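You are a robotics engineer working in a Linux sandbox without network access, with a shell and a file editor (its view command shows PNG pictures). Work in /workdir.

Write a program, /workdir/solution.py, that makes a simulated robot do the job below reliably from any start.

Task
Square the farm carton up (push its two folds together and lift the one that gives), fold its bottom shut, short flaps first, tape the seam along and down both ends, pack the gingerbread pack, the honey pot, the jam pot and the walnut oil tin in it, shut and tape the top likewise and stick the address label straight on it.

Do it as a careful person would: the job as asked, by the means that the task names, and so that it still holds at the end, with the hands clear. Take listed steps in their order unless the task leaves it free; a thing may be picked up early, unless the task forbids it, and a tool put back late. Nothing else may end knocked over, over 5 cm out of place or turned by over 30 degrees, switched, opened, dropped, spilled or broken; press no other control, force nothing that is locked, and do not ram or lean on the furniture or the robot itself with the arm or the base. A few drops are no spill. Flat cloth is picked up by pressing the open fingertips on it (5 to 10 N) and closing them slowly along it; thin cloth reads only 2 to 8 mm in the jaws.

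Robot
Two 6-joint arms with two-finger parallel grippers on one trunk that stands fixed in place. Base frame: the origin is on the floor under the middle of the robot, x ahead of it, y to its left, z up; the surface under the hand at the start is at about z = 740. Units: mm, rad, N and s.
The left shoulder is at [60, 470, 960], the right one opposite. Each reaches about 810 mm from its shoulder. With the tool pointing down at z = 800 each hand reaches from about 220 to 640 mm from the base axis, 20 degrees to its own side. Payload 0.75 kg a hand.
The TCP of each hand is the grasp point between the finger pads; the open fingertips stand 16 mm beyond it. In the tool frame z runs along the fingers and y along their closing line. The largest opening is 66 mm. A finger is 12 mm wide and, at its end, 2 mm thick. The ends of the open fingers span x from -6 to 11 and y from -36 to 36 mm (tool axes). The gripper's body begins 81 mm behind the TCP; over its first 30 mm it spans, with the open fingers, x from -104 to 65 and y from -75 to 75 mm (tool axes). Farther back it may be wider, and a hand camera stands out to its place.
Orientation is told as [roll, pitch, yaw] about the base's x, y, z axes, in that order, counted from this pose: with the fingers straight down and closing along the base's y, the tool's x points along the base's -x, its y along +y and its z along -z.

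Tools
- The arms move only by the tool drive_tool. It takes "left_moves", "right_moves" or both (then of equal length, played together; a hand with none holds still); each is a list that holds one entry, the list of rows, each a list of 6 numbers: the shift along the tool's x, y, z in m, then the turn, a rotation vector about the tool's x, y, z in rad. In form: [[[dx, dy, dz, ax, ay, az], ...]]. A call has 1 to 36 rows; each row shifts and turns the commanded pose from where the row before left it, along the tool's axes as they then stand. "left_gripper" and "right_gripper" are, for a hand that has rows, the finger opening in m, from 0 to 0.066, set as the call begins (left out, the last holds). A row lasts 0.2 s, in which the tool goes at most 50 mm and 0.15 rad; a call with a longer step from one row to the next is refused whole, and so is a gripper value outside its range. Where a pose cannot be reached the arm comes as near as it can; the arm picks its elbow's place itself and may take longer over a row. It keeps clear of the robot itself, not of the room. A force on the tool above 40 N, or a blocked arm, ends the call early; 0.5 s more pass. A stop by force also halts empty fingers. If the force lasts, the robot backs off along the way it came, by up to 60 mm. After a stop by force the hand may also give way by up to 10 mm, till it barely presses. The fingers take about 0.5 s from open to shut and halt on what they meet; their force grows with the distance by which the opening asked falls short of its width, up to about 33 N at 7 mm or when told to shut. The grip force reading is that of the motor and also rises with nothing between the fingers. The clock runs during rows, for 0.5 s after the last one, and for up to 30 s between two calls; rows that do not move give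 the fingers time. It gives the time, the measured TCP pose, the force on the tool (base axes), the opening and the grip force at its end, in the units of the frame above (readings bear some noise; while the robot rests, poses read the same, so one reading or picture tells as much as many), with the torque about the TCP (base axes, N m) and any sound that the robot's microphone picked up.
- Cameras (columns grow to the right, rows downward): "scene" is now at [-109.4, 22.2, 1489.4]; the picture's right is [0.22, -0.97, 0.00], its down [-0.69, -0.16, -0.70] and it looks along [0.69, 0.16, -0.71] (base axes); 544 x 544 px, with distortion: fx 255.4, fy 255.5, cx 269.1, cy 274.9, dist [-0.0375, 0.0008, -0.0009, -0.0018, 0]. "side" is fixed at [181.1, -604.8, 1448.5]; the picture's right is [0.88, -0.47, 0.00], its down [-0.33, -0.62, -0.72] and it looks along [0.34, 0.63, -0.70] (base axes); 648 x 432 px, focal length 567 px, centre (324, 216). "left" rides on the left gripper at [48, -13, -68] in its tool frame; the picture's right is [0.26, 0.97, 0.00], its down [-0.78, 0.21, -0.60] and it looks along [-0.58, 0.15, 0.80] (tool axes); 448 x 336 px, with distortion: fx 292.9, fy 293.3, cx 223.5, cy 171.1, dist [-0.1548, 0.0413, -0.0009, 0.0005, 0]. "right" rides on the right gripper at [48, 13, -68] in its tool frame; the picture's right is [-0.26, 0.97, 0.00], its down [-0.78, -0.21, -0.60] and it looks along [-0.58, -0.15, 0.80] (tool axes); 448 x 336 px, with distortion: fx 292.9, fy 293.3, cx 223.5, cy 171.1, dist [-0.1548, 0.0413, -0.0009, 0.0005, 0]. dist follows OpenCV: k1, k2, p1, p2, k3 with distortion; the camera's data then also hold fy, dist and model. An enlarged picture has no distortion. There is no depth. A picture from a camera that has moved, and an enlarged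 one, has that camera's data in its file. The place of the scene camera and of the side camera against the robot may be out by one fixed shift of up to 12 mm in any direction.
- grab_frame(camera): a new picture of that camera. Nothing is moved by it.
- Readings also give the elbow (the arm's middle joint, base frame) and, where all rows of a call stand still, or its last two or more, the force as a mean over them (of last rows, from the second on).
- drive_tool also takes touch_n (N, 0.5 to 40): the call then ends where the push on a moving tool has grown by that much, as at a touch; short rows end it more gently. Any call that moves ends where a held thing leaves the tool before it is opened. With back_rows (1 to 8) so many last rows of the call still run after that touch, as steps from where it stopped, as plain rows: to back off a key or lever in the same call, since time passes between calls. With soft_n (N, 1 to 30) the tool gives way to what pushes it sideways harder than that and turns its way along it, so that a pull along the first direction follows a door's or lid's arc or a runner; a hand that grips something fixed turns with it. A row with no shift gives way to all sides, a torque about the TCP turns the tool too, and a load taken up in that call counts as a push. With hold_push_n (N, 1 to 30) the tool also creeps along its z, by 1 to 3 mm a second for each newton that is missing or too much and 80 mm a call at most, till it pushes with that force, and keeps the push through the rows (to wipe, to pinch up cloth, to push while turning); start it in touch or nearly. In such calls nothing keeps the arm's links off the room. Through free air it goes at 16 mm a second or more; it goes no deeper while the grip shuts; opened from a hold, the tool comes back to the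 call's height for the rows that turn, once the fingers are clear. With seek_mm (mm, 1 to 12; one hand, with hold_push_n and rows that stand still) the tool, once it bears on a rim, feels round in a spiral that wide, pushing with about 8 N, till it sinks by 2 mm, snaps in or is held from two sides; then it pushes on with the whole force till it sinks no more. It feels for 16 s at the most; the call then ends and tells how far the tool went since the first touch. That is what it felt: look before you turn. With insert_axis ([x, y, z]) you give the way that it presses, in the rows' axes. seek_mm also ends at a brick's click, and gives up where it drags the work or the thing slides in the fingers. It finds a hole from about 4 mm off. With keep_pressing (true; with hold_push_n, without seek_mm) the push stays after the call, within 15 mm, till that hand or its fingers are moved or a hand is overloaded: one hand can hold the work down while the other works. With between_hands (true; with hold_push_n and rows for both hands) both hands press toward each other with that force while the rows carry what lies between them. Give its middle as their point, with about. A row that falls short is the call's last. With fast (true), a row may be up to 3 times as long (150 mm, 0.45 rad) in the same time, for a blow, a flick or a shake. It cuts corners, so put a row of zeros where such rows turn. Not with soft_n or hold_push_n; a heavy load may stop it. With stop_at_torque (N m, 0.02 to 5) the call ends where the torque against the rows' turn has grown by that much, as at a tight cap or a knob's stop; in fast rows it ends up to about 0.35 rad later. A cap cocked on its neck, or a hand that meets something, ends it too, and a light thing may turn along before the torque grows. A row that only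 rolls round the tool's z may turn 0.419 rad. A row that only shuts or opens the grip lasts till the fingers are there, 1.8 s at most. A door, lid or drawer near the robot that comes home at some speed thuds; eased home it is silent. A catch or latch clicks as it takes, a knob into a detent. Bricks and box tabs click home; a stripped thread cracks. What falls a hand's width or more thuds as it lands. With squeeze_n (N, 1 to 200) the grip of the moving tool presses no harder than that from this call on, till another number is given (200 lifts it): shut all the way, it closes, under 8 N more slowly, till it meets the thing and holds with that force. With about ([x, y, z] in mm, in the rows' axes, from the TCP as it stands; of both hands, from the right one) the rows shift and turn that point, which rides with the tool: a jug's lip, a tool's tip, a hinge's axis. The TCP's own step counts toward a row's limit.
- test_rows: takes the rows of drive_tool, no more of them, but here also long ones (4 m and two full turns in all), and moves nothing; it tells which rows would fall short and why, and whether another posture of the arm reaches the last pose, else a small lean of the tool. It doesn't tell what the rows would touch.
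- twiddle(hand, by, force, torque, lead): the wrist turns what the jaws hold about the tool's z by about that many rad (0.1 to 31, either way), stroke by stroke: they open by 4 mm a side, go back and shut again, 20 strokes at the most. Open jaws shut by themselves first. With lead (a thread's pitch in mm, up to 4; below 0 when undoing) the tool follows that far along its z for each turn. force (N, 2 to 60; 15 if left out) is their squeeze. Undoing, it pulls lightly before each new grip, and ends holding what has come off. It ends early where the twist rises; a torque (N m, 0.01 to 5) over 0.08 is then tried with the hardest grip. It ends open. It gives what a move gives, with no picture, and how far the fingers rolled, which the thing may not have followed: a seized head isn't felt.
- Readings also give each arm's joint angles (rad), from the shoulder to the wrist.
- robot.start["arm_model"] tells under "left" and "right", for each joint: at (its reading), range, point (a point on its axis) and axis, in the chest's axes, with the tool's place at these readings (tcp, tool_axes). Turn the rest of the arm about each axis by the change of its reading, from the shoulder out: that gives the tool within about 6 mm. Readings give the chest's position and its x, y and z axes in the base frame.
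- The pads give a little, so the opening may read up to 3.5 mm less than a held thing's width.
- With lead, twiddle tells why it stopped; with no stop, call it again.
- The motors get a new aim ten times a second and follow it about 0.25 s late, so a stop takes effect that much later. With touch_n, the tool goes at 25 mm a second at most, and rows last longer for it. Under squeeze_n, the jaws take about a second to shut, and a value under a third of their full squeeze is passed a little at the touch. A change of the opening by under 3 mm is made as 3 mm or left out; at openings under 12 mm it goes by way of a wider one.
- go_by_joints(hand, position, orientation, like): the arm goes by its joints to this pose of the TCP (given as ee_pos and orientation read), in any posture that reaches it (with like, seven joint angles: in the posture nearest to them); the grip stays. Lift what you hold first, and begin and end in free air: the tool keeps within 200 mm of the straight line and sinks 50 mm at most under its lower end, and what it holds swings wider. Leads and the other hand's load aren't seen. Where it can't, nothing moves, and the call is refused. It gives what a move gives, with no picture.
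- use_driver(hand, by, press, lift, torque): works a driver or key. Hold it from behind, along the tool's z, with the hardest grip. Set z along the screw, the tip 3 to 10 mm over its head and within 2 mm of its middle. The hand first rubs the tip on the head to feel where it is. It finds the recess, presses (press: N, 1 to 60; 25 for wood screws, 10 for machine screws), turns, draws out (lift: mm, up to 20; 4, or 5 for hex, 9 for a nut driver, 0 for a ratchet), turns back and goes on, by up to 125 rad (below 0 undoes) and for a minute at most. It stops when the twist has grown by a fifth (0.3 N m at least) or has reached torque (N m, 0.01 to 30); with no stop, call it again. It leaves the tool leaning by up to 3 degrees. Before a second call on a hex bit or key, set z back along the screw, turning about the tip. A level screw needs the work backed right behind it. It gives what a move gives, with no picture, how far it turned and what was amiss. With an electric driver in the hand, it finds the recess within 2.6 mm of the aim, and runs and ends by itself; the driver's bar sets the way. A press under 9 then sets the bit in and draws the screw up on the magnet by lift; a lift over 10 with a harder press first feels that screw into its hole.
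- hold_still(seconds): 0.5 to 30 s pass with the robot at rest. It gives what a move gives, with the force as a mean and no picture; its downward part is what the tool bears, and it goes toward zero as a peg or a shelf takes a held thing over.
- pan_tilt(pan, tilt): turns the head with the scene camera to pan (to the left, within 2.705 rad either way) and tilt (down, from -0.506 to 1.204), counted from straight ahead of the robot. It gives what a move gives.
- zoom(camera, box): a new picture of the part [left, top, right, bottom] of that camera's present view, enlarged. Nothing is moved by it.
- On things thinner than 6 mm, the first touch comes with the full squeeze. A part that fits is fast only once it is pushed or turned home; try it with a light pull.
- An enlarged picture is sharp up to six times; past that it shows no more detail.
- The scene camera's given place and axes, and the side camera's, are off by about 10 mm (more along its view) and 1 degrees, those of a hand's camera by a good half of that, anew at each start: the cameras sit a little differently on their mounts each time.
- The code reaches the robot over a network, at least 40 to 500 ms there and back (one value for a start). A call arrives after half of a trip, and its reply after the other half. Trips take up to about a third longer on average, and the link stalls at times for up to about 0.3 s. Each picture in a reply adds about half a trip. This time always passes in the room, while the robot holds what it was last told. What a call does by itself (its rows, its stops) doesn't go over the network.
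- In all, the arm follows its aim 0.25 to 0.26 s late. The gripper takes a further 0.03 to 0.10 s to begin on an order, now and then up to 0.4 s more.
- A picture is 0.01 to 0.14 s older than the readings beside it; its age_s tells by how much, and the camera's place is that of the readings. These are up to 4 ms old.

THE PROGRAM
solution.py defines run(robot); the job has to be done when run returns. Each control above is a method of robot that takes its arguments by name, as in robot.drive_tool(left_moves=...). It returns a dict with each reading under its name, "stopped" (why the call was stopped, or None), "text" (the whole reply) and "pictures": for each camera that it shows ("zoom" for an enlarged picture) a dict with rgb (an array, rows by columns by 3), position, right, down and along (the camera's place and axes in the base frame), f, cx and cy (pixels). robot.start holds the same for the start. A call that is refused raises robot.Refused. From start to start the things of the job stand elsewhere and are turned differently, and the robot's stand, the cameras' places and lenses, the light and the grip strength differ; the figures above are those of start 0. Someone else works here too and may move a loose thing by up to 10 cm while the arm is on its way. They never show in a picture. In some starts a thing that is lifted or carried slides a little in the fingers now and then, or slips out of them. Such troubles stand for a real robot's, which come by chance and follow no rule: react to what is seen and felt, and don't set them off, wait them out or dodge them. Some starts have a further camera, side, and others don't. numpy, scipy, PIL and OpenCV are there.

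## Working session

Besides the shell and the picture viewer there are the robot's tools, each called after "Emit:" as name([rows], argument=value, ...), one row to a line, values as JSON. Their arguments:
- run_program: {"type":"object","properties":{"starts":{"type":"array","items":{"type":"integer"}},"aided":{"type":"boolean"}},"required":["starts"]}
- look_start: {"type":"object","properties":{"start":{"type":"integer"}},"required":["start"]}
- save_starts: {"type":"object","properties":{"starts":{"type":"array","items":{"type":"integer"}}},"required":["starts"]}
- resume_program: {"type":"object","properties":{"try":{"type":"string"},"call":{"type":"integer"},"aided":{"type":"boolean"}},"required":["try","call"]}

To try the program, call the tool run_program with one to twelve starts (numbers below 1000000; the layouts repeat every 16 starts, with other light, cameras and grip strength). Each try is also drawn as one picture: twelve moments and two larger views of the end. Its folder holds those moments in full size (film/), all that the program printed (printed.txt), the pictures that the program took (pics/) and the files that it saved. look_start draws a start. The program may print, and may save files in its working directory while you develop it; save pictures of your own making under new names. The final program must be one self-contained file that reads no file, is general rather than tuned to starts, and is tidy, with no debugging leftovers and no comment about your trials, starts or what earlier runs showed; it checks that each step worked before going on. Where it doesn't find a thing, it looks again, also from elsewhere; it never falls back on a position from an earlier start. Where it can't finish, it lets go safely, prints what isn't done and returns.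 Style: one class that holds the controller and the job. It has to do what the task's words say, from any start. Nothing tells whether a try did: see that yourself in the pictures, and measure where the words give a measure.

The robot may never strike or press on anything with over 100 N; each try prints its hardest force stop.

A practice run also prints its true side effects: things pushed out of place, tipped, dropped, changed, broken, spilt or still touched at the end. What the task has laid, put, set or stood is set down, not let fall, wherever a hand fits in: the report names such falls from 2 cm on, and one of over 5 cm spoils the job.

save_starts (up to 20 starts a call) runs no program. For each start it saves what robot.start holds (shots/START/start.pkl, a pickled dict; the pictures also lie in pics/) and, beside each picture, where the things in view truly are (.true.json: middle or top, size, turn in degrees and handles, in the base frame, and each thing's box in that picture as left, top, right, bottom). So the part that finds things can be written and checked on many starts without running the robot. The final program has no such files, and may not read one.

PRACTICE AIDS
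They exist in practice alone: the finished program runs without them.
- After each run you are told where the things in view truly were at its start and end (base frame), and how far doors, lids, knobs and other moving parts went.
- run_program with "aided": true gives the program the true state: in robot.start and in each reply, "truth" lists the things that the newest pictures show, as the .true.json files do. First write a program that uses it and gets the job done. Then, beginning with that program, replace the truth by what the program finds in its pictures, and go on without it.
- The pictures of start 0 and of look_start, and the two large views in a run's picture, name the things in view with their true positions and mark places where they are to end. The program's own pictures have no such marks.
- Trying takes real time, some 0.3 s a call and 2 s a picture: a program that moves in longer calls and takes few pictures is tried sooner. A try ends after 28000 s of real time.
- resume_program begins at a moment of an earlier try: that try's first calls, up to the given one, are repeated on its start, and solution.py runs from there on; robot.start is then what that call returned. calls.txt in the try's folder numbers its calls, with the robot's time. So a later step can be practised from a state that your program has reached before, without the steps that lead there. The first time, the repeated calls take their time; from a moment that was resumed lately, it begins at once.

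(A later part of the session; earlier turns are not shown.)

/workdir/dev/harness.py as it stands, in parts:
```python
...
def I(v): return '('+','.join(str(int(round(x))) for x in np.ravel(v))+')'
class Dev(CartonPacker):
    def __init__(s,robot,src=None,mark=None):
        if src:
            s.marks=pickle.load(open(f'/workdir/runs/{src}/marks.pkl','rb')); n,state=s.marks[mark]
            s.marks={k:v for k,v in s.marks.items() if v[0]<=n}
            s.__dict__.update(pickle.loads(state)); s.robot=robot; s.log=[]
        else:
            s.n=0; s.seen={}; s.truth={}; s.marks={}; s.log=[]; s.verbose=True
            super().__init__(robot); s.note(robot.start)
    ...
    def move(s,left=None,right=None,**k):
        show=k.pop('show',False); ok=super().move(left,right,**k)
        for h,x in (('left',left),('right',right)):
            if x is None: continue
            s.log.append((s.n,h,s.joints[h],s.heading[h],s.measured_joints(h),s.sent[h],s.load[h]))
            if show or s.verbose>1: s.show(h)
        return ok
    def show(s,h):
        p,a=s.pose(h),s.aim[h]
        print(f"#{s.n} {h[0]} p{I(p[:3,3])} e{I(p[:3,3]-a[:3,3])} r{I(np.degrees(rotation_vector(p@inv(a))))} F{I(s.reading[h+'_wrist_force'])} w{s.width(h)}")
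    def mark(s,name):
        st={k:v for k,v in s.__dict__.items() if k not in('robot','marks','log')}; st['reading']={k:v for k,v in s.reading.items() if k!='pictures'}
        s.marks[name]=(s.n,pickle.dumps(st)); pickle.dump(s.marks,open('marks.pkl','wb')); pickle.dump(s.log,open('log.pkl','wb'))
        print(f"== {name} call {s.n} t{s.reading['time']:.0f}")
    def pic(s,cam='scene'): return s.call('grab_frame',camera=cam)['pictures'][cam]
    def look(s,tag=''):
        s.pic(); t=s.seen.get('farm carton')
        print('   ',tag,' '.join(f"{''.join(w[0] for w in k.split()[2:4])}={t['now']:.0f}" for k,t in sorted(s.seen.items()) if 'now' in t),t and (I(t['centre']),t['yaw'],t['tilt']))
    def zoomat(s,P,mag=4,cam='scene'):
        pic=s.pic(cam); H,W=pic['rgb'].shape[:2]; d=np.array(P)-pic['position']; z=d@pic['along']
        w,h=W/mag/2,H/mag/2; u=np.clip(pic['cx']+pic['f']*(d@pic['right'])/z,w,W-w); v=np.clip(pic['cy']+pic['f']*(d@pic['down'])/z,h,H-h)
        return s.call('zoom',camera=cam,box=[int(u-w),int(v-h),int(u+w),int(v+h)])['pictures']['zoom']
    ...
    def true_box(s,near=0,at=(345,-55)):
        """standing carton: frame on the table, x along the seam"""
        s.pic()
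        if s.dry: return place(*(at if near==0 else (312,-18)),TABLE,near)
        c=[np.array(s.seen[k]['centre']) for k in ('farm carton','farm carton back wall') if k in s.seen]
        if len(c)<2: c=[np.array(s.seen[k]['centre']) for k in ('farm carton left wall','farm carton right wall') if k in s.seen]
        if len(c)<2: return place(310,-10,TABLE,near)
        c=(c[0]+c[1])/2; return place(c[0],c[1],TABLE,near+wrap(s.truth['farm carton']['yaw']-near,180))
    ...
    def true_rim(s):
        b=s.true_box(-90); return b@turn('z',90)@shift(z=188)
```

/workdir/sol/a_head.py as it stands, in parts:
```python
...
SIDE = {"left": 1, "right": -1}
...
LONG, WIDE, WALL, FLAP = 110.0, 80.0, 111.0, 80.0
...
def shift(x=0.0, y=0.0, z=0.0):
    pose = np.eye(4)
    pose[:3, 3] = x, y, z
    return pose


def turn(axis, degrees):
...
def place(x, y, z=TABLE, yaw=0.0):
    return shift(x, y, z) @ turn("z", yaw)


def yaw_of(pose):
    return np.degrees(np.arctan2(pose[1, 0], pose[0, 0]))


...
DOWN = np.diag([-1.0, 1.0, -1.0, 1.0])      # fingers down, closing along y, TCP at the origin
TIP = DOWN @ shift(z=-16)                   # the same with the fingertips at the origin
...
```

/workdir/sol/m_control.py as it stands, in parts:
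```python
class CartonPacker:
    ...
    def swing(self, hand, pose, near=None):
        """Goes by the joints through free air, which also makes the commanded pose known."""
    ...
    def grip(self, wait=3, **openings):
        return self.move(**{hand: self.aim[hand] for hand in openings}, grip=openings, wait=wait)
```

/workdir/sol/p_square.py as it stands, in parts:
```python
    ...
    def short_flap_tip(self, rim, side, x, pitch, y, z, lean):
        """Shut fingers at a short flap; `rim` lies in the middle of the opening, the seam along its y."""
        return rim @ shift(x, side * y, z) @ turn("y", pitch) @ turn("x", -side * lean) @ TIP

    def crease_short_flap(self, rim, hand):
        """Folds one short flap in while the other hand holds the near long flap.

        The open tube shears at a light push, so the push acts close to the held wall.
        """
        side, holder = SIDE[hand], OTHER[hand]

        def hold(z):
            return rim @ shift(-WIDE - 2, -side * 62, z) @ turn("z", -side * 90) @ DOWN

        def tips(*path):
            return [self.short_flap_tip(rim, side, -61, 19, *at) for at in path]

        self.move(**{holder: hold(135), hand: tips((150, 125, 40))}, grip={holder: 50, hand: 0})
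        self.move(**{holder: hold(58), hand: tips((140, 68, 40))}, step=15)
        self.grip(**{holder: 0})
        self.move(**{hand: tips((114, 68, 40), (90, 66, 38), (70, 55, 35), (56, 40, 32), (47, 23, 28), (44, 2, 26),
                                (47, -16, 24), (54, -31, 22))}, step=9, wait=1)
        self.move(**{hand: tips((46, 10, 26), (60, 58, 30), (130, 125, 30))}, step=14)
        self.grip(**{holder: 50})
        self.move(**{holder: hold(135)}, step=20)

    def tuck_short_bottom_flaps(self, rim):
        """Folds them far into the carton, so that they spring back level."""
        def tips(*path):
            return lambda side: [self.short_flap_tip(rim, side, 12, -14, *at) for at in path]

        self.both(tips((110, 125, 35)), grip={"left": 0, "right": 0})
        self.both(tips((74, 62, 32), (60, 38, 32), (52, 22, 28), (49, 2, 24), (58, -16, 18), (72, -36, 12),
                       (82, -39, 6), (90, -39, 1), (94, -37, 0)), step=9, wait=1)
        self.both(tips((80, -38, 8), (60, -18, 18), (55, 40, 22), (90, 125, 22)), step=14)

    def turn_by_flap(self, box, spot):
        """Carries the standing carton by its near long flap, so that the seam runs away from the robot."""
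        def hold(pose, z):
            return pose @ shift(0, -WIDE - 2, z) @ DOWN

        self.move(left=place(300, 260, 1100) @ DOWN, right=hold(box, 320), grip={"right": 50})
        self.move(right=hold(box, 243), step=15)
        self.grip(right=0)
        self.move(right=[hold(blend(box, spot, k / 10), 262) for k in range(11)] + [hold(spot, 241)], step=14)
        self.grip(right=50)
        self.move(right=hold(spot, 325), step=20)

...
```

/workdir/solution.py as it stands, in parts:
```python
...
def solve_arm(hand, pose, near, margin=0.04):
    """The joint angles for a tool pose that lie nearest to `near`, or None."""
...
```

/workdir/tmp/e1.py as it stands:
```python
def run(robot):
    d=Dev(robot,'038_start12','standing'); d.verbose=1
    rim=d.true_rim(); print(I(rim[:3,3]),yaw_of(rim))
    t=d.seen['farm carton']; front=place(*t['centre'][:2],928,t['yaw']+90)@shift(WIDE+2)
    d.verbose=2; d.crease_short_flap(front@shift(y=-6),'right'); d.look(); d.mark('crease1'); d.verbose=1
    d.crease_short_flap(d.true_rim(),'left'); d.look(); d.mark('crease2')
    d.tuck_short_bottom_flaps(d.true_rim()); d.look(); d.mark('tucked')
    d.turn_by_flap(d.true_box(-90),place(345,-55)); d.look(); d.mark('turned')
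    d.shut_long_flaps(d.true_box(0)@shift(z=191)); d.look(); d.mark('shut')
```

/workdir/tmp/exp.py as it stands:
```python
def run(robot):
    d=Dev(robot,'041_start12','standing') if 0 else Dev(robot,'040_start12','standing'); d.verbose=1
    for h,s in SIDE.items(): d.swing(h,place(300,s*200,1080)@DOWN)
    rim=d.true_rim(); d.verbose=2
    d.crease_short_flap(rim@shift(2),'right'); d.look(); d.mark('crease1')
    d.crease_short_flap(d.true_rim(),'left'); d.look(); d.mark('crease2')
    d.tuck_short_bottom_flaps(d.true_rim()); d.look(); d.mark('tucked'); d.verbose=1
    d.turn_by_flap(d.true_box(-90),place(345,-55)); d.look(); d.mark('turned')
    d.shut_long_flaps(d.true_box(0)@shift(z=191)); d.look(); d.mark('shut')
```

```bash
cd /workdir && python3 - <<'E'
p='sol/p_square.py'; s=open(p).read()
s=s.replace('''            return rim @ shift(-WIDE - 2, -side * 62, z) @ turn("z", -side * 90) @ DOWN
''','''            return rim @ shift(-WIDE - 2, -side * 62) @ turn("y", -9) @ shift(z=z) @ turn("z", -side * 90) @ DOWN
''')
s=s.replace('''            return [self.short_flap_tip(rim, side, -61, 19, *at) for at in path]
''','''            return [self.short_flap_tip(rim, side, -61 + max(0, -at[1]), 17, *at) for at in path]
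''')
s=s.replace("(47, -16, 24), (54, -31, 22))}","(46, -14, 24), (50, -26, 22))}")
s=s.replace("The open tube shears at a light push, so the push acts close to the held wall.","The open tube shears at a light push, so the push acts close to the held wall. The long\n        flap is held leaning outward, or the short one would catch on its edge.")
open(p,'w').write(s)
p='dev/harness.py'; s=open(p).read()
s=s.replace("s.robot=robot; s.log=[]\n","s.robot=robot; s.log=[]; pickle.dump(s.marks,open('marks.pkl','wb'))\n")
s=s.replace("        show=k.pop('show',False); ok=super().move(left,right,**k)\n","        show=k.pop('show',False); ok=super().move(left,right,**k)\n        if not ok and 'touch_n' not in k and not getattr(s,'lenient',0):\n            for h in SIDE: s.show(h)\n            s.look(); s.pic('side') if 'side' in s.robot.start.get('pictures',{}) else 0; raise SystemExit\n")
open(p,'w').write(s)
E
sed -i "s/Dev(robot,'041_start12','standing') if 0 else //" tmp/exp.py; sed -i "s/d.verbose=2/pass/" tmp/exp.py; cp tmp/exp.py tmp/e1.py; dev/b 12 < tmp/e1.py
```

```text
dry ok
resume 040_start12 37
```

Emit:
resume_program(try="040_start12", call=37, aided=true)

```text
start 12: the program ran to its end; ended at 169 s after 38 calls; force stops 1, the hardest at 47 N; side effects: fp carton back bottom is still touched; fp carton front bottom is still touched; picture: runs/043_start12/film.png
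truly, at the start (base frame, mm): farm carton middle [400.0, -40.0, 742.0], turned -90.0 degrees; gingerbread pack middle [360.0, 322.0, 761.0], turned -69.0 degrees; farm carton inside top [350.0, -40.0, 823.0], turned -90.0 degrees; honey pot middle [310.0, -380.0, 769.0], turned -90.0 degrees; jam pot middle [384.0, -382.0, 769.0], turned -62.0 degrees; walnut oil tin middle [252.0, 181.0, 774.0], turned 102.0 degrees; address label middle [498.0, 200.0, 815.0], turned -90.0 degrees; label feeder middle [531.0, 200.0, 777.0], turned -90.0 degrees; farm carton left wall middle [400.0, -10.0, 748.0], turned to 2.0 degrees (shut 90.0, open 0.0); farm carton left bottom flap middle [308.0, -10.0, 748.0], turned to 0.0 degrees (shut 90.0, open 0.0); farm carton left top flap middle [492.0, -10.0, 748.0], turned to 0.0 degrees (shut 90.0, open 0.0); farm carton front bottom flap middle [304.0, -40.0, 742.0], turned to 0.0 degrees (shut 90.0, open 0.0); farm carton front top flap middle [496.0, -40.0, 742.0], turned to 0.0 degrees (shut 90.0, open 0.0); farm carton back bottom flap middle [304.0, -200.0, 751.0], turned to 0.0 degrees (shut 90.0, open 0.0); farm carton back wall middle [400.0, -200.0, 751.0], turned to 178.0 degrees (shut 90.0, open 0.0); farm carton back top flap middle [496.0, -200.0, 751.0], turned to 0.0 degrees (shut 90.0, open 0.0)
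truly, at the end (base frame, mm): farm carton middle [351.0, -139.0, 876.0], turned -6.0 degrees; gingerbread pack middle [360.0, 322.0, 761.0], turned -69.0 degrees; farm carton inside top [360.0, -58.0, 926.0], turned -6.0 degrees; honey pot middle [310.0, -380.0, 769.0], turned -90.0 degrees; jam pot middle [559.0, -379.0, 769.0], turned -63.0 degrees; walnut oil tin middle [252.0, 181.0, 774.0], turned 102.0 degrees; address label middle [498.0, 200.0, 815.0], turned -90.0 degrees; farm carton front bottom flap middle [352.0, -128.0, 971.0], turned to 16.6 degrees (shut 90.0, open 0.0); farm carton back bottom flap middle [367.0, 12.0, 971.0], turned to 16.5 degrees (shut 90.0, open 0.0); farm carton left bottom flap middle [288.0, -50.0, 935.0], turned to 80.9 degrees (shut 90.0, open 0.0); farm carton back wall middle [368.0, 24.0, 876.0], turned to 90.1 degrees (shut 90.0, open 0.0); farm carton left wall middle [248.0, -46.0, 876.0], turned to 89.9 degrees (shut 90.0, open 0.0); farm carton right bottom flap middle [431.0, -65.0, 935.0], turned to 80.8 degrees (shut 90.0, open 0.0); farm carton right wall middle [471.0, -69.0, 876.0], turned to 89.9 degrees (shut 90.0, open 0.0); farm carton back top flap middle [368.0, 22.0, 780.0], turned to 1.8 degrees (shut 90.0, open 0.0); farm carton front top flap middle [351.0, -140.0, 780.0], turned to -0.5 degrees (shut 90.0, open 0.0)
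truly, parts that move: farm carton left wall turns from 90 (shut) to 0 (open) degrees: 2 at the start, 2 to 92.5 on the way, 89.9 at the end; farm carton left bottom flap turns from 90 (shut) to 0 (open) degrees: 0 at the start, -1.4 to 150.8 on the way, 80.9 at the end; farm carton left top flap turns from 90 (shut) to 0 (open) degrees: 0 at the start, 0 to 0 on the way, 0 at the end; farm carton front bottom flap turns from 90 (shut) to 0 (open) degrees: 0 at the start, -11.8 to 16.6 on the way, 16.6 at the end; farm carton front top flap turns from 90 (shut) to 0 (open) degrees: 0 at the start, -0.5 to 9.4 on the way, -0.5 at the end; farm carton back bottom flap turns from 90 (shut) to 0 (open) degrees: 0 at the start, -1.6 to 16.5 on the way, 16.5 at the end; farm carton back wall turns from 90 (shut) to 0 (open) degrees: 178 at the start, 87.5 to 178 on the way, 90.1 at the end; farm carton back top flap turns from 90 (shut) to 0 (open) degrees: 0 at the start, 0 to 1.8 on the way, 1.8 at the end
     bb=-1 bw=94 fb=-1 ft=2 lb=-1 lw=86 rb=45 rt=-0 rw=86 ('(245,-10,876)', -85.0, 90)
== crease1 call 48 t109
     bb=-1 bw=94 fb=-2 ft=1 lb=56 lt=0 lw=86 rb=44 rw=86 ('(267,-1,876)', -90.0, 90)
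== crease2 call 57 t129
     bb=-1 bw=92 fb=-1 lb=80 lt=0 lw=88 rb=80 rt=-0 rw=88 ('(267,-2,876)', -90.0, 90)
== tucked call 62 t145
     bb=-1 bw=92 fb=1 ft=-0 lb=80 lt=0 lw=88 rb=80 rw=88 ('(345,-138,876)', -4.0, 90)
== turned call 70 t162
  #74 STOPPED stopped in row 9 (left hand): the force on the tool passed its limit at 47 N (the readings are from after the 
#74 l p(317,28,1001) e(0,0,0) r(0,0,0) F(5,0,3) w0.0
#74 r p(299,-131,999) e(0,0,0) r(0,0,0) F(3,-2,2) w0.0
     bb=16 bt=2 bw=90 fb=17 ft=-0 lb=81 lw=90 rb=81 rw=90 ('(351,-139,876)', -6.0, 90)
```

```bash
cd /workdir && cut -c1-170 runs/031_start12/printed.txt; grep -v '^#' runs/032_start12/printed.txt | cut -c1-170
```

```text
#99 t158 l p(324,74,912) e(2,-3,11) er(-1,-1,0) F(-1,2,4) w0.0
#99 t158 r p(325,-70,911) e(0,4,10) er(1,-1,0) F(0,-1,2) w0.0
    bb=-1.3 bw=92.5 fb=-1.4 lb=132.5 lt=0.0 lw=87.5 rb=131.4 rt=0.2 rw=87.5 ([234.0, 3.0, 876.0], -89.0, 90)
#101 t159 l p(321,84,905) e(0,-1,7) er(-1,-1,0) F(-4,5,1) w0.0
#101 t159 r p(323,-79,904) e(-2,3,5) er(1,0,0) F(-3,-5,-1) w0.0
    bb=-1.3 bw=92.5 fb=-1.4 lb=146.5 lt=0.0 lw=87.5 rb=144.3 rt=0.2 rw=87.5 ([233.0, 3.0, 876.0], -89.0, 90)
#103 t161 l p(321,90,904) e(-1,-2,6) er(-1,-1,0) F(-4,6,1) w0.0
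#103 t161 r p(322,-86,904) e(-3,3,6) er(1,0,0) F(-4,-4,0) w0.0
    bb=-1.3 bw=92.5 fb=-1.4 lb=154.5 lt=0.0 lw=87.5 rb=151.8 rt=0.2 rw=87.5 ([233.0, 3.0, 876.0], -89.0, 90)
#105 t163 l p(318,94,908) e(-3,-4,6) er(-1,-1,0) F(-4,3,-2) w0.0
#105 t163 r p(321,-90,906) e(-4,5,5) er(2,0,0) F(-5,-2,0) w0.0
    bb=-1.3 bw=92.7 fb=-1.4 lb=157.9 lt=0.0 lw=87.3 rb=156.0 rt=0.2 rw=87.3 ([231.0, 3.0, 877.0], -88.0, 90)
#107 t167 l p(321,87,1050) e(-1,-1,-13) er(2,1,0) F(-1,0,-6) w0.0
#107 t167 r p(324,-83,1049) e(0,2,-13) er(-1,1,0) F(0,1,-6) w0.0
    bb=-1.3 bw=92.4 fb=-1.4 lb=96.0 lt=0.0 lw=87.6 rb=96.1 rt=0.2 rw=87.6 ([231.0, 4.0, 876.0], -89.0, 90)
    bb=-1.2 bw=92.4 fb=-2.7 ft=4.7 lb=94.5 lw=87.6 rb=94.7 rt=0.2 rw=87.6 ([344.0, -137.0, 891.0], -1.0, 94)
    bb=-1.1 bw=92.4 fb=-1.1 ft=5.0 lb=94.5 lw=87.6 rb=94.4 rt=0.2 rw=87.6 ([344.0, -143.0, 876.0], 0.0, 90)
    bb=34.1 bt=1.2 bw=92.4 fb=34.3 ft=5.0 lb=94.4 lw=87.6 rb=94.4 rw=87.6 ([344.0, -143.0, 876.0], 0.0, 90)
    bb=89.5 bt=0.6 bw=92.4 fb=90.2 ft=5.6 lb=91.1 lw=87.6 rb=89.9 rw=87.6 ([344.0, -144.0, 876.0], 0.0, 90)
    bb=87.5 bw=92.4 fb=90.3 ft=7.0 lb=91.1 lt=0.0 lw=87.6 rb=90.4 rw=87.6 ([344.0, -146.0, 876.0], 0.0, 90)
    bb=87.6 bw=92.4 fb=90.3 ft=7.7 lb=91.1 lt=0.0 lw=87.6 rb=90.4 rw=87.6 ([344.0, -147.0, 876.0], 0.0, 90)
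    gun None []
```

```bash
cd /workdir
python3 - <<'E'
p='sol/p_square.py'; s=open(p).read()
old=s[s.index("    def tuck_short_bottom_flaps"):s.index("    def turn_by_flap")]
new='''    def trap_short_flaps(self, rim):
        """Folds both short flaps past level and keeps them there with the left hand's open fingers."""
        def left(y, z, lean, opening=44):
            """The outer fingertip is at (y, z)."""
            return (rim @ shift(10, y, z) @ turn("y", -8) @ turn("x", -lean) @ shift(y=-opening / 2 - 2) @ TIP)

        def right(y, z, lean):
            return self.short_flap_tip(rim, -1, 10, -8, y, z, lean)

        self.move(left(120, 125, 25), right(130, 125, 40), grip={"left": 44, "right": 0})
        self.move([left(85, 62, 22), left(62, 30, 18), left(54, 0, 12), left(52, -31, 0)],
                  [right(90, 62, 40), right(70, 28, 40), right(64, 0, 40), right(66, -17, 40)], step=9)
        self.move(left=left(28, -31, 0), step=8)
        self.move(left=left(35, -31, 0, 66), grip={"left": 66}, wait=3)
        self.move(right=[right(75, 10, 40), right(170, 110, 45)], step=15)

    def lock_short_flaps(self, rim):
        """Folds the far long flap over the trapped short ones, which then stay down by themselves."""
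        def corner(angle, back=0.0):
            return (rim @ shift(WIDE + 1, 0, 3) @ turn("y", -angle) @ shift(0, -LONG + 16, 68)
                    @ turn("x", 48) @ turn("z", -90) @ DOWN @ shift(z=-back))

        self.move(right=corner(0, 70), grip={"right": 56})
        self.move(right=corner(0), step=14)
        self.grip(right=0)
        self.move(right=[corner(angle) for angle in range(5, 46, 5)], step=9)
        self.move(left=shift(-8, 0, 115) @ self.aim["left"], grip={"left": 20}, step=14)
        self.move(left=shift(-40, 150, 40) @ self.aim["left"])
        self.move(right=[corner(angle) for angle in range(50, 81, 5)], step=9, wait=2)
        self.move(right=[corner(angle) for angle in range(70, 44, -5)], step=12)
        self.grip(right=30)
        self.move(right=corner(45, 70), step=14)

'''
open(p,'w').write(s.replace(old,new))
E
dev/b 12 <<'E'
def run(robot):
    d=Dev(robot,'043_start12','crease2'); d.verbose=1
    rim=d.true_rim(); print(I(rim[:3,3]),yaw_of(rim))
    if d.dry: rim=place(347,-5,928,0)
    mv=d.move
    def move(*a,**k):
        r=mv(*a,show=True,**k); d.look(); return r
    d.move=move
    d.trap_short_flaps(rim); d.zoomat(rim[:3,3],3); d.move=mv; d.mark.__func__(d,'trapped') if 0 else None
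    d.move=move; d.lock_short_flaps(rim); del d.move; d.zoomat(rim[:3,3],3); d.mark('locked')
E
```

```text
DRY FAIL Failed("the right hand can't reach [369. -99. 965.]") ['run:d.move=move; d.lock_short_flaps(rim); del d.move; d.zoomat(rim[:3,3],3', 'lock_short_flaps:self.move(right=[corner(angle) for angle in range(50, 81, 5)], step=9,', 'move:r=mv(*a,show=True,**k); d.look(); return r']
resume 043_start12 57
```

```bash
cd /workdir && cat > tmp/t1.py <<'E'
import runpy,numpy as np
G=runpy.run_path('solution.py'); globals().update(G)
for z in (928,848):
 for x in (320,350):
  rim=place(x,-10,z,0)
  for roll in (-90,90):
   for lean in (48,):
    q=np.array([.5,0,1.5,0,1,0]); o=[]
    for a in (-45,0,25,45,60,80):
        P=rim @ shift(WIDE + 1, 0, 3) @ turn("y", -a) @ shift(0, -LONG + 16, 68)@ turn("x", lean) @ turn("z", roll) @ DOWN
        q1=solve_arm('right',P,q,0); o.append('None' if q1 is None else str(np.round(q1[2:],1))); q=q if q1 is None else q1
    print(z,x,roll,lean,' '.join(o))
E
python3 tmp/t1.py
```

```text
928 320 -90 48 [1.1 1.1 1.6 2.2] [1.7 0.9 0.9 1.7] [2.  1.1 0.4 1.2] [ 2.2  2.4  0.2 -0.3] [ 2.4  0.  -0.5  2. ] [ 2.5  0.2 -1.   1.6]
928 320 90 48 [ 1.1  1.1  1.6 -0.9] [ 1.7  0.9  0.9 -1.5] [ 2.   1.1  0.4 -1.9] [ 2.2 -0.7 -0.2 -0.3] [ 2.4  0.  -0.5 -1.2] [ 2.5  0.2 -1.  -1.5]
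928 350 -90 48 [0.9 1.1 1.6 2.3] [1.6 0.9 1.  1.7] [1.9 1.1 0.5 1.2] [ 2.2  2.2  0.3 -0.1] [ 2.3  3.   0.5 -1.1] [ 2.4  0.1 -1.   1.7]
928 350 90 48 [ 0.9  1.1  1.6 -0.9] [ 1.6  0.9  1.  -1.5] [ 1.9  1.1  0.5 -1.9] [ 2.2 -1.  -0.3 -0.1] [ 2.3 -0.1 -0.5 -1.1] [ 2.4  0.1 -1.  -1.5]
848 320 -90 48 [1.2 1.1 1.5 2. ] [1.8 1.1 0.8 1.4] [2.1 1.7 0.4 0.6] [ 2.3  2.8  0.5 -0.7] [ 2.4  0.  -0.8  2. ] [ 2.4  0.2 -1.3  1.7]
848 320 90 48 [ 1.2  1.1  1.5 -1.1] [ 1.8  1.1  0.8 -1.7] [ 2.1  1.7  0.4 -2.6] [ 2.3 -0.3 -0.5 -0.7] [ 2.4  0.  -0.8 -1.2] [ 2.4  0.2 -1.3 -1.5]
848 350 -90 48 [1.  1.1 1.6 2.1] [1.7 1.  0.8 1.4] [2.  1.6 0.4 0.7] [ 2.2  2.7  0.5 -0.6] [ 2.3  3.   0.8 -1.1] [ 2.3  0.1 -1.2  1.7]
848 350 90 48 [ 1.   1.1  1.6 -1. ] [ 1.7  1.   0.8 -1.7] [ 2.   1.6  0.4 -2.5] [ 2.2 -0.5 -0.5 -0.6] [ 2.3 -0.1 -0.8 -1.1] [ 2.3  0.1 -1.2 -1.5]
```

```bash
cd /workdir && sed -i 's/for lean in (48,)/for lean in (72,)/; s/-LONG + 16, 68/-LONG+6,60/' tmp/t1.py && python3 tmp/t1.py
```

```text
928 320 -90 72 [1.6 1.5 1.3 1.8] [1.9 1.6 1.  1. ] [2.1 1.8 0.9 0.4] [ 2.3  2.1  0.9 -0.2] [ 2.3  2.3  1.  -0.6] [ 2.4  2.5  1.2 -1.1]
928 320 90 72 [ 1.6  1.5  1.3 -1.3] [ 1.9  1.6  1.  -2.1] [ 2.1  1.8  0.9 -2.8] [2.3 2.1 0.9 2.9] [2.3 2.3 1.  2.5] [2.4 2.5 1.2 2. ]
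928 350 -90 72 [1.5 1.4 1.4 1.9] [1.8 1.5 1.1 1.1] [2.  1.8 0.9 0.4] [ 2.2  2.   0.9 -0.1] [ 2.2  2.2  1.  -0.6] [ 2.3  2.4  1.2 -1.1]
928 350 90 72 [ 1.5  1.4  1.4 -1.3] [ 1.8  1.5  1.1 -2.1] [ 2.   1.8  0.9 -2.7] [2.2 2.  0.9 3. ] [2.2 2.2 1.  2.6] [2.3 2.4 1.2 2.1]
848 320 -90 72 [1.6 1.5 1.3 1.6] [2.  1.7 1.  0.7] [2.2 2.  1.  0.1] [ 2.3  2.2  1.1 -0.5] [ 2.3  2.4  1.2 -0.9] [ 2.3  2.5  1.4 -1.3]
848 320 90 72 [ 1.6  1.5  1.3 -1.5] [ 2.   1.7  1.  -2.4] [ 2.2 -1.1 -1.   0.1] [ 2.3 -0.9 -1.1 -0.5] [ 2.3 -0.7 -1.2 -0.9] [ 2.3 -0.6 -1.4 -1.3]
848 350 -90 72 [1.5 1.5 1.3 1.7] [1.9 1.7 1.1 0.8] [2.1 1.9 1.  0.2] [ 2.2  2.2  1.  -0.4] [ 2.2  2.3  1.1 -0.8] [ 2.2  2.4  1.3 -1.2]
848 350 90 72 [ 1.5  1.5  1.3 -1.4] [ 1.9  1.7  1.1 -2.3] [ 2.1  1.9  1.  -3. ] [2.2 2.2 1.  2.7] [2.2 2.3 1.1 2.4] [2.2 2.4 1.3 1.9]
```

```bash
cd /workdir && sed -i 's/shift(0, -LONG + 16, 68)/shift(0, -LONG + 6, 60)/; s/turn("x", 48)/turn("x", 72)/; s/range(50, 81, 5)/range(52, 77, 6)/' sol/p_square.py && cp tmp/exp.py tmp/e1.py && dev/b 12 < tmp/e1.py
```

```text
dry ok
resume 043_start12 57
```

Emit:
resume_program(try="043_start12", call=57, aided=true)

```text
start 12: the program crashed; ended at 160 s after 21 calls; force stops 0; side effects: fp carton back bottom is still touched; fp carton right bottom is still touched; fp carton left bottom is still touched; picture: runs/044_start12/film.png
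truly, at the start (base frame, mm): farm carton middle [400.0, -40.0, 742.0], turned -90.0 degrees; gingerbread pack middle [360.0, 322.0, 761.0], turned -69.0 degrees; farm carton inside top [350.0, -40.0, 823.0], turned -90.0 degrees; honey pot middle [310.0, -380.0, 769.0], turned -90.0 degrees; jam pot middle [384.0, -382.0, 769.0], turned -62.0 degrees; walnut oil tin middle [252.0, 181.0, 774.0], turned 102.0 degrees; address label middle [498.0, 200.0, 815.0], turned -90.0 degrees; label feeder middle [531.0, 200.0, 777.0], turned -90.0 degrees; farm carton left wall middle [400.0, -10.0, 748.0], turned to 2.0 degrees (shut 90.0, open 0.0); farm carton left bottom flap middle [308.0, -10.0, 748.0], turned to 0.0 degrees (shut 90.0, open 0.0); farm carton left top flap middle [492.0, -10.0, 748.0], turned to 0.0 degrees (shut 90.0, open 0.0); farm carton front bottom flap middle [304.0, -40.0, 742.0], turned to 0.0 degrees (shut 90.0, open 0.0); farm carton front top flap middle [496.0, -40.0, 742.0], turned to 0.0 degrees (shut 90.0, open 0.0); farm carton back bottom flap middle [304.0, -200.0, 751.0], turned to 0.0 degrees (shut 90.0, open 0.0); farm carton back wall middle [400.0, -200.0, 751.0], turned to 178.0 degrees (shut 90.0, open 0.0); farm carton back top flap middle [496.0, -200.0, 751.0], turned to 0.0 degrees (shut 90.0, open 0.0)
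truly, at the end (base frame, mm): farm carton middle [260.0, 4.0, 876.0], turned -92.0 degrees; gingerbread pack middle [360.0, 322.0, 761.0], turned -69.0 degrees; farm carton inside top [341.0, 2.0, 927.0], turned -92.0 degrees; honey pot middle [310.0, -380.0, 769.0], turned -90.0 degrees; jam pot middle [559.0, -379.0, 769.0], turned -63.0 degrees; walnut oil tin middle [252.0, 181.0, 774.0], turned 102.0 degrees; address label middle [498.0, 200.0, 815.0], turned -90.0 degrees; farm carton back bottom flap middle [397.0, -5.0, 964.0], turned to 39.3 degrees (shut 90.0, open 0.0); farm carton right bottom flap middle [341.0, -77.0, 910.0], turned to 116.8 degrees (shut 90.0, open 0.0); farm carton back wall middle [423.0, -6.0, 877.0], turned to 92.0 degrees (shut 90.0, open 0.0); farm carton left bottom flap middle [342.0, 71.0, 920.0], turned to 101.9 degrees (shut 90.0, open 0.0); farm carton right wall middle [339.0, -113.0, 877.0], turned to 88.0 degrees (shut 90.0, open 0.0); farm carton front bottom flap middle [258.0, 4.0, 973.0], turned to -1.4 degrees (shut 90.0, open 0.0); farm carton left wall middle [345.0, 111.0, 877.0], turned to 88.0 degrees (shut 90.0, open 0.0); farm carton back top flap middle [423.0, -6.0, 781.0], turned to 0.8 degrees (shut 90.0, open 0.0); farm carton front top flap middle [262.0, 4.0, 780.0], turned to 2.0 degrees (shut 90.0, open 0.0)
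truly, parts that move: farm carton left wall turns from 90 (shut) to 0 (open) degrees: 2 at the start, 2 to 92.5 on the way, 88 at the end; farm carton left bottom flap turns from 90 (shut) to 0 (open) degrees: 0 at the start, -1.4 to 116.7 on the way, 101.9 at the end; farm carton left top flap turns from 90 (shut) to 0 (open) degrees: 0 at the start, 0 to 0 on the way, 0 at the end; farm carton front bottom flap turns from 90 (shut) to 0 (open) degrees: 0 at the start, -11.8 to 1.1 on the way, -1.4 at the end; farm carton front top flap turns from 90 (shut) to 0 (open) degrees: 0 at the start, 0 to 9.4 on the way, 2 at the end; farm carton back bottom flap turns from 90 (shut) to 0 (open) degrees: 0 at the start, -1.6 to 39.3 on the way, 39.3 at the end; farm carton back wall turns from 90 (shut) to 0 (open) degrees: 178 at the start, 87.5 to 178 on the way, 92 at the end; farm carton back top flap turns from 90 (shut) to 0 (open) degrees: 0 at the start, 0 to 1.3 on the way, 0.8 at the end
 rt=-0 rw=86 ('(267,-1,876)', -90.0, 90)
#61 l p(358,22,918) e(2,0,5) r(0,-1,0) F(-7,13,2) w44.0
#61 r p(356,-82,926) e(-1,1,3) r(1,0,0) F(2,1,7) w0.0
     bb=-2 bt=1 bw=92 fb=-2 lb=117 lw=88 rb=114 rt=-0 rw=88 ('(268,-3,876)', -90.0, 90)
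#63 l p(357,-2,915) e(1,0,2) r(0,0,0) F(-8,14,0) w43.8
     bb=-2 bt=1 bw=92 fb=-2 lb=104 lw=88 rb=114 rt=-0 rw=88 ('(268,-3,876)', -90.0, 90)
#65 l p(354,-8,915) e(-3,-2,2) r(0,0,0) F(-9,15,0) w65.7
     bb=-2 bt=1 bw=92 fb=-2 lb=103 lw=88 rb=116 rt=-0 rw=88 ('(265,1,876)', -89.0, 90)
#67 r p(356,-187,1049) e(0,0,0) r(0,0,0) F(0,2,-6) w0.0
     bb=-2 bt=1 bw=92 fb=-1 ft=1 lb=103 lw=88 rb=116 rw=88 ('(265,1,876)', -89.0, 90)
#71 r p(428,-178,1010) e(-2,-2,-3) r(0,0,0) F(1,0,3) w56.3
     bb=-2 bt=1 bw=92 fb=-1 ft=1 lb=103 lw=88 rb=116 rw=88 ('(265,1,876)', -89.0, 90)
#73 r p(429,-110,990) e(-1,0,-1) r(0,0,0) F(-7,-5,0) w56.3
     bb=-2 bt=1 bw=92 fb=-1 ft=1 lb=103 lw=88 rb=116 rw=88 ('(265,1,876)', -89.0, 90)
#75 r p(431,-109,989) e(1,1,-2) r(0,-1,0) F(-7,-3,1) w2.5
     bb=-2 bt=1 bw=92 fb=-1 ft=1 lb=102 lw=88 rb=116 rw=88 ('(263,3,876)', -90.0, 90)
#77 r p(390,-113,976) e(3,-3,3) r(0,1,-1) F(8,3,2) w2.5
     bb=39 bt=1 bw=92 fb=-1 ft=2 lb=102 lw=88 rb=117 rw=88 ('(260,4,876)', -92.0, 90)
Traceback (most recent call last):
  File "solution.py", line 485, in run
    d.move=move; d.lock_short_flaps(rim); del d.move; d.zoomat(rim[:3,3],3); d.mark('locked')
                 ~~~~~~~~~~~~~~~~~~^^^^^
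  File "solution.py", line 374, in lock_short_flaps
    self.move(left=shift(-8, 0, 115) @ self.aim["left"], grip={"left": 20}, step=14)
    ~~~~~~~~~^^^^^^^^^^^^^^^^^^^^^^^^^^^^^^^^^^^^^^^^^^^^^^^^^^^^^^^^^^^^^^^^^^^^^^^
  File "solution.py", line 482, in move
    r=mv(*a,show=True,**k); d.look(); return r
  File "solution.py", line 436, in move
    show=k.pop('show',False); ok=super().move(left,right,**k)
                                 ~~~~~~~~~~~~^^^^^^^^^^^^^^^^
  File "solution.py", line 228, in move
    states = {hand: self.plan_rows(hand, poses + poses[-1:] * wait)
                    ~~~~~~~~~~~~~~^^^^^^^^^^^^^^^^^^^^^^^^^^^^^^^^^
  File "solution.py", line 218, in plan_rows
    raise Failed(f"the {hand} hand can't reach {pose[:3, 3].round()}")
<run_path>.Failed: the left hand can't reach [ 348.   -6. 1028.]
```

```bash
cd /workdir && python3 - <<'E'
p='sol/p_square.py'; s=open(p).read()
old=s[s.index("    def trap_short_flaps"):s.index("    def turn_by_flap")]
new='''    def lock_short_flaps(self, rim, far):
        """Folds both short flaps past level, and the far long flap, now at `far`, over them.

        A long flap jams on short flaps that have sprung back, so the right hand keeps both down
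        with its open fingers meanwhile. Afterwards the long flap keeps them down by itself.
        """
        def left(y, z):
            return self.short_flap_tip(rim, 1, 10, -8, y, z, 40)

        def right(y, z, lean, opening=44):
            """The outer fingertip is at (y, z)."""
            return self.short_flap_tip(rim, -1, 10, -8, y, z, lean) @ shift(y=opening / 2 + 2)

        def corner(angle, back=0.0):
            return (rim @ shift(WIDE + 1, 0, 3) @ turn("y", -angle) @ shift(0, LONG - 6, 60)
                    @ turn("x", -72) @ turn("z", 90) @ DOWN @ shift(z=-back))

        self.move(left(130, 125), right(120, 125, 30), grip={"left": 0, "right": 44})
        self.move([left(90, 62), left(70, 28), left(64, 0), left(66, -17)],
                  [right(85, 62, 24), right(62, 30, 18), right(54, 0, 12), right(52, -32, 0)], step=9)
        self.move(right=right(30, -32, 0), step=8)
        self.move(right=right(35, -32, 0, 66), grip={"right": 66}, wait=2)
        self.move(left=[left(75, 10), left(170, 110)], step=15)
        self.move(left=corner(far, 70), grip={"left": 56})
        self.move(left=corner(far), step=14)
        self.grip(left=0)
        self.move(left=[corner(angle) for angle in np.linspace(far, 48, 12)], step=9)
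        self.move(right=[right(12, 20, 8, 20), right(25, 95, 25, 20), right(160, 130, 25, 20)], grip={"right": 20}, step=14)
        self.move(left=[corner(angle) for angle in range(54, 83, 7)], step=9, wait=2)
        self.move(left=[corner(angle) for angle in range(73, 44, -7)], step=12)
        self.grip(left=30)
        self.move(left=corner(45, 70), step=14)

'''
open(p,'w').write(s.replace(old,new))
E
dev/b 12 <<'E'
def run(robot):
    d=Dev(robot,'043_start12','crease2'); d.verbose=1
    rim=d.true_rim(); print(I(rim[:3,3]),yaw_of(rim))
    if d.dry: rim=place(347,-2,928,0)
    mv=d.move; k0=d.n
    def move(*a,**k):
        r=mv(*a,**k)
        if d.n>k0+7: d.look()
        return r
    d.move=move
    d.lock_short_flaps(rim,0); del d.move; d.zoomat(rim[:3,3],3); d.mark('locked')
    d.swing('left',place(300,260,1100)@DOWN)
    d.turn_by_flap(d.true_box(-90),place(345,-55)); d.look(); d.mark('turned')
E
```

```text
dry ok
resume 043_start12 57
```

Emit:
resume_program(try="043_start12", call=57, aided=true)

```text
start 12: the program ran to its end; ended at 161 s after 14 calls; force stops 1, the hardest at 40 N; side effects: fp carton back bottom is still touched; picture: runs/045_start12/film.png
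truly, at the start (base frame, mm): farm carton middle [400.0, -40.0, 742.0], turned -90.0 degrees; gingerbread pack middle [360.0, 322.0, 761.0], turned -69.0 degrees; farm carton inside top [350.0, -40.0, 823.0], turned -90.0 degrees; honey pot middle [310.0, -380.0, 769.0], turned -90.0 degrees; jam pot middle [384.0, -382.0, 769.0], turned -62.0 degrees; walnut oil tin middle [252.0, 181.0, 774.0], turned 102.0 degrees; address label middle [498.0, 200.0, 815.0], turned -90.0 degrees; label feeder middle [531.0, 200.0, 777.0], turned -90.0 degrees; farm carton left wall middle [400.0, -10.0, 748.0], turned to 2.0 degrees (shut 90.0, open 0.0); farm carton left bottom flap middle [308.0, -10.0, 748.0], turned to 0.0 degrees (shut 90.0, open 0.0); farm carton left top flap middle [492.0, -10.0, 748.0], turned to 0.0 degrees (shut 90.0, open 0.0); farm carton front bottom flap middle [304.0, -40.0, 742.0], turned to 0.0 degrees (shut 90.0, open 0.0); farm carton front top flap middle [496.0, -40.0, 742.0], turned to 0.0 degrees (shut 90.0, open 0.0); farm carton back bottom flap middle [304.0, -200.0, 751.0], turned to 0.0 degrees (shut 90.0, open 0.0); farm carton back wall middle [400.0, -200.0, 751.0], turned to 178.0 degrees (shut 90.0, open 0.0); farm carton back top flap middle [496.0, -200.0, 751.0], turned to 0.0 degrees (shut 90.0, open 0.0)
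truly, at the end (base frame, mm): farm carton middle [257.0, -13.0, 876.0], turned -88.0 degrees; gingerbread pack middle [360.0, 322.0, 761.0], turned -69.0 degrees; farm carton inside top [337.0, -11.0, 929.0], turned -88.0 degrees; honey pot middle [310.0, -380.0, 769.0], turned -90.0 degrees; jam pot middle [559.0, -379.0, 769.0], turned -63.0 degrees; walnut oil tin middle [252.0, 181.0, 774.0], turned 102.0 degrees; address label middle [498.0, 200.0, 815.0], turned -90.0 degrees; farm carton back bottom flap middle [391.0, -14.0, 967.0], turned to 42.1 degrees (shut 90.0, open 0.0); farm carton left bottom flap middle [334.0, 58.0, 935.0], turned to 84.6 degrees (shut 90.0, open 0.0); farm carton right bottom flap middle [340.0, -85.0, 932.0], turned to 88.2 degrees (shut 90.0, open 0.0); farm carton back wall middle [421.0, -14.0, 882.0], turned to 91.7 degrees (shut 90.0, open 0.0); farm carton front bottom flap middle [253.0, -13.0, 973.0], turned to -1.4 degrees (shut 90.0, open 0.0); farm carton left wall middle [336.0, 98.0, 879.0], turned to 88.3 degrees (shut 90.0, open 0.0); farm carton right wall middle [342.0, -125.0, 879.0], turned to 88.3 degrees (shut 90.0, open 0.0); farm carton back top flap middle [424.0, -14.0, 786.0], turned to 0.7 degrees (shut 90.0, open 0.0); farm carton front top flap middle [261.0, -13.0, 780.0], turned to 1.3 degrees (shut 90.0, open 0.0)
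truly, parts that move: farm carton left wall turns from 90 (shut) to 0 (open) degrees: 2 at the start, 2 to 88.3 on the way, 88.3 at the end; farm carton left bottom flap turns from 90 (shut) to 0 (open) degrees: 0 at the start, 0 to 117.7 on the way, 84.6 at the end; farm carton left top flap turns from 90 (shut) to 0 (open) degrees: 0 at the start, 0 to 0 on the way, 0 at the end; farm carton front bottom flap turns from 90 (shut) to 0 (open) degrees: 0 at the start, -2.2 to 0 on the way, -1.4 at the end; farm carton front top flap turns from 90 (shut) to 0 (open) degrees: 0 at the start, 0 to 1.4 on the way, 1.3 at the end; farm carton back bottom flap turns from 90 (shut) to 0 (open) degrees: 0 at the start, -1.5 to 44 on the way, 42.1 at the end; farm carton back wall turns from 90 (shut) to 0 (open) degrees: 178 at the start, 91.7 to 178 on the way, 91.7 at the end; farm carton back top flap turns from 90 (shut) to 0 (open) degrees: 0 at the start, 0 to 1.2 on the way, 0.7 at the end
(348,-6,928) 0.0
     bb=3 bt=1 bw=92 fb=-1 ft=1 lb=116 lw=88 rb=103 rw=88 ('(262,-9,876)', -90.0, 90)
     bb=44 bt=1 bw=92 fb=-1 ft=1 lb=118 lw=88 rb=103 rw=88 ('(258,-8,877)', -90.0, 88)
  #70 STOPPED stopped in row 7 (right hand): the force on the tool passed its limit at 40 N (the readings are from after the
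#70 l p(391,100,978) e(0,0,0) r(0,0,0) F(0,-1,1) w3.2
#70 r p(343,-6,930) e(0,0,0) r(0,0,0) F(-8,-13,-5) w19.5
     bb=42 bt=1 bw=92 fb=-1 ft=1 lb=85 lw=88 rb=88 rw=88 ('(257,-13,876)', -88.0, 88)
```

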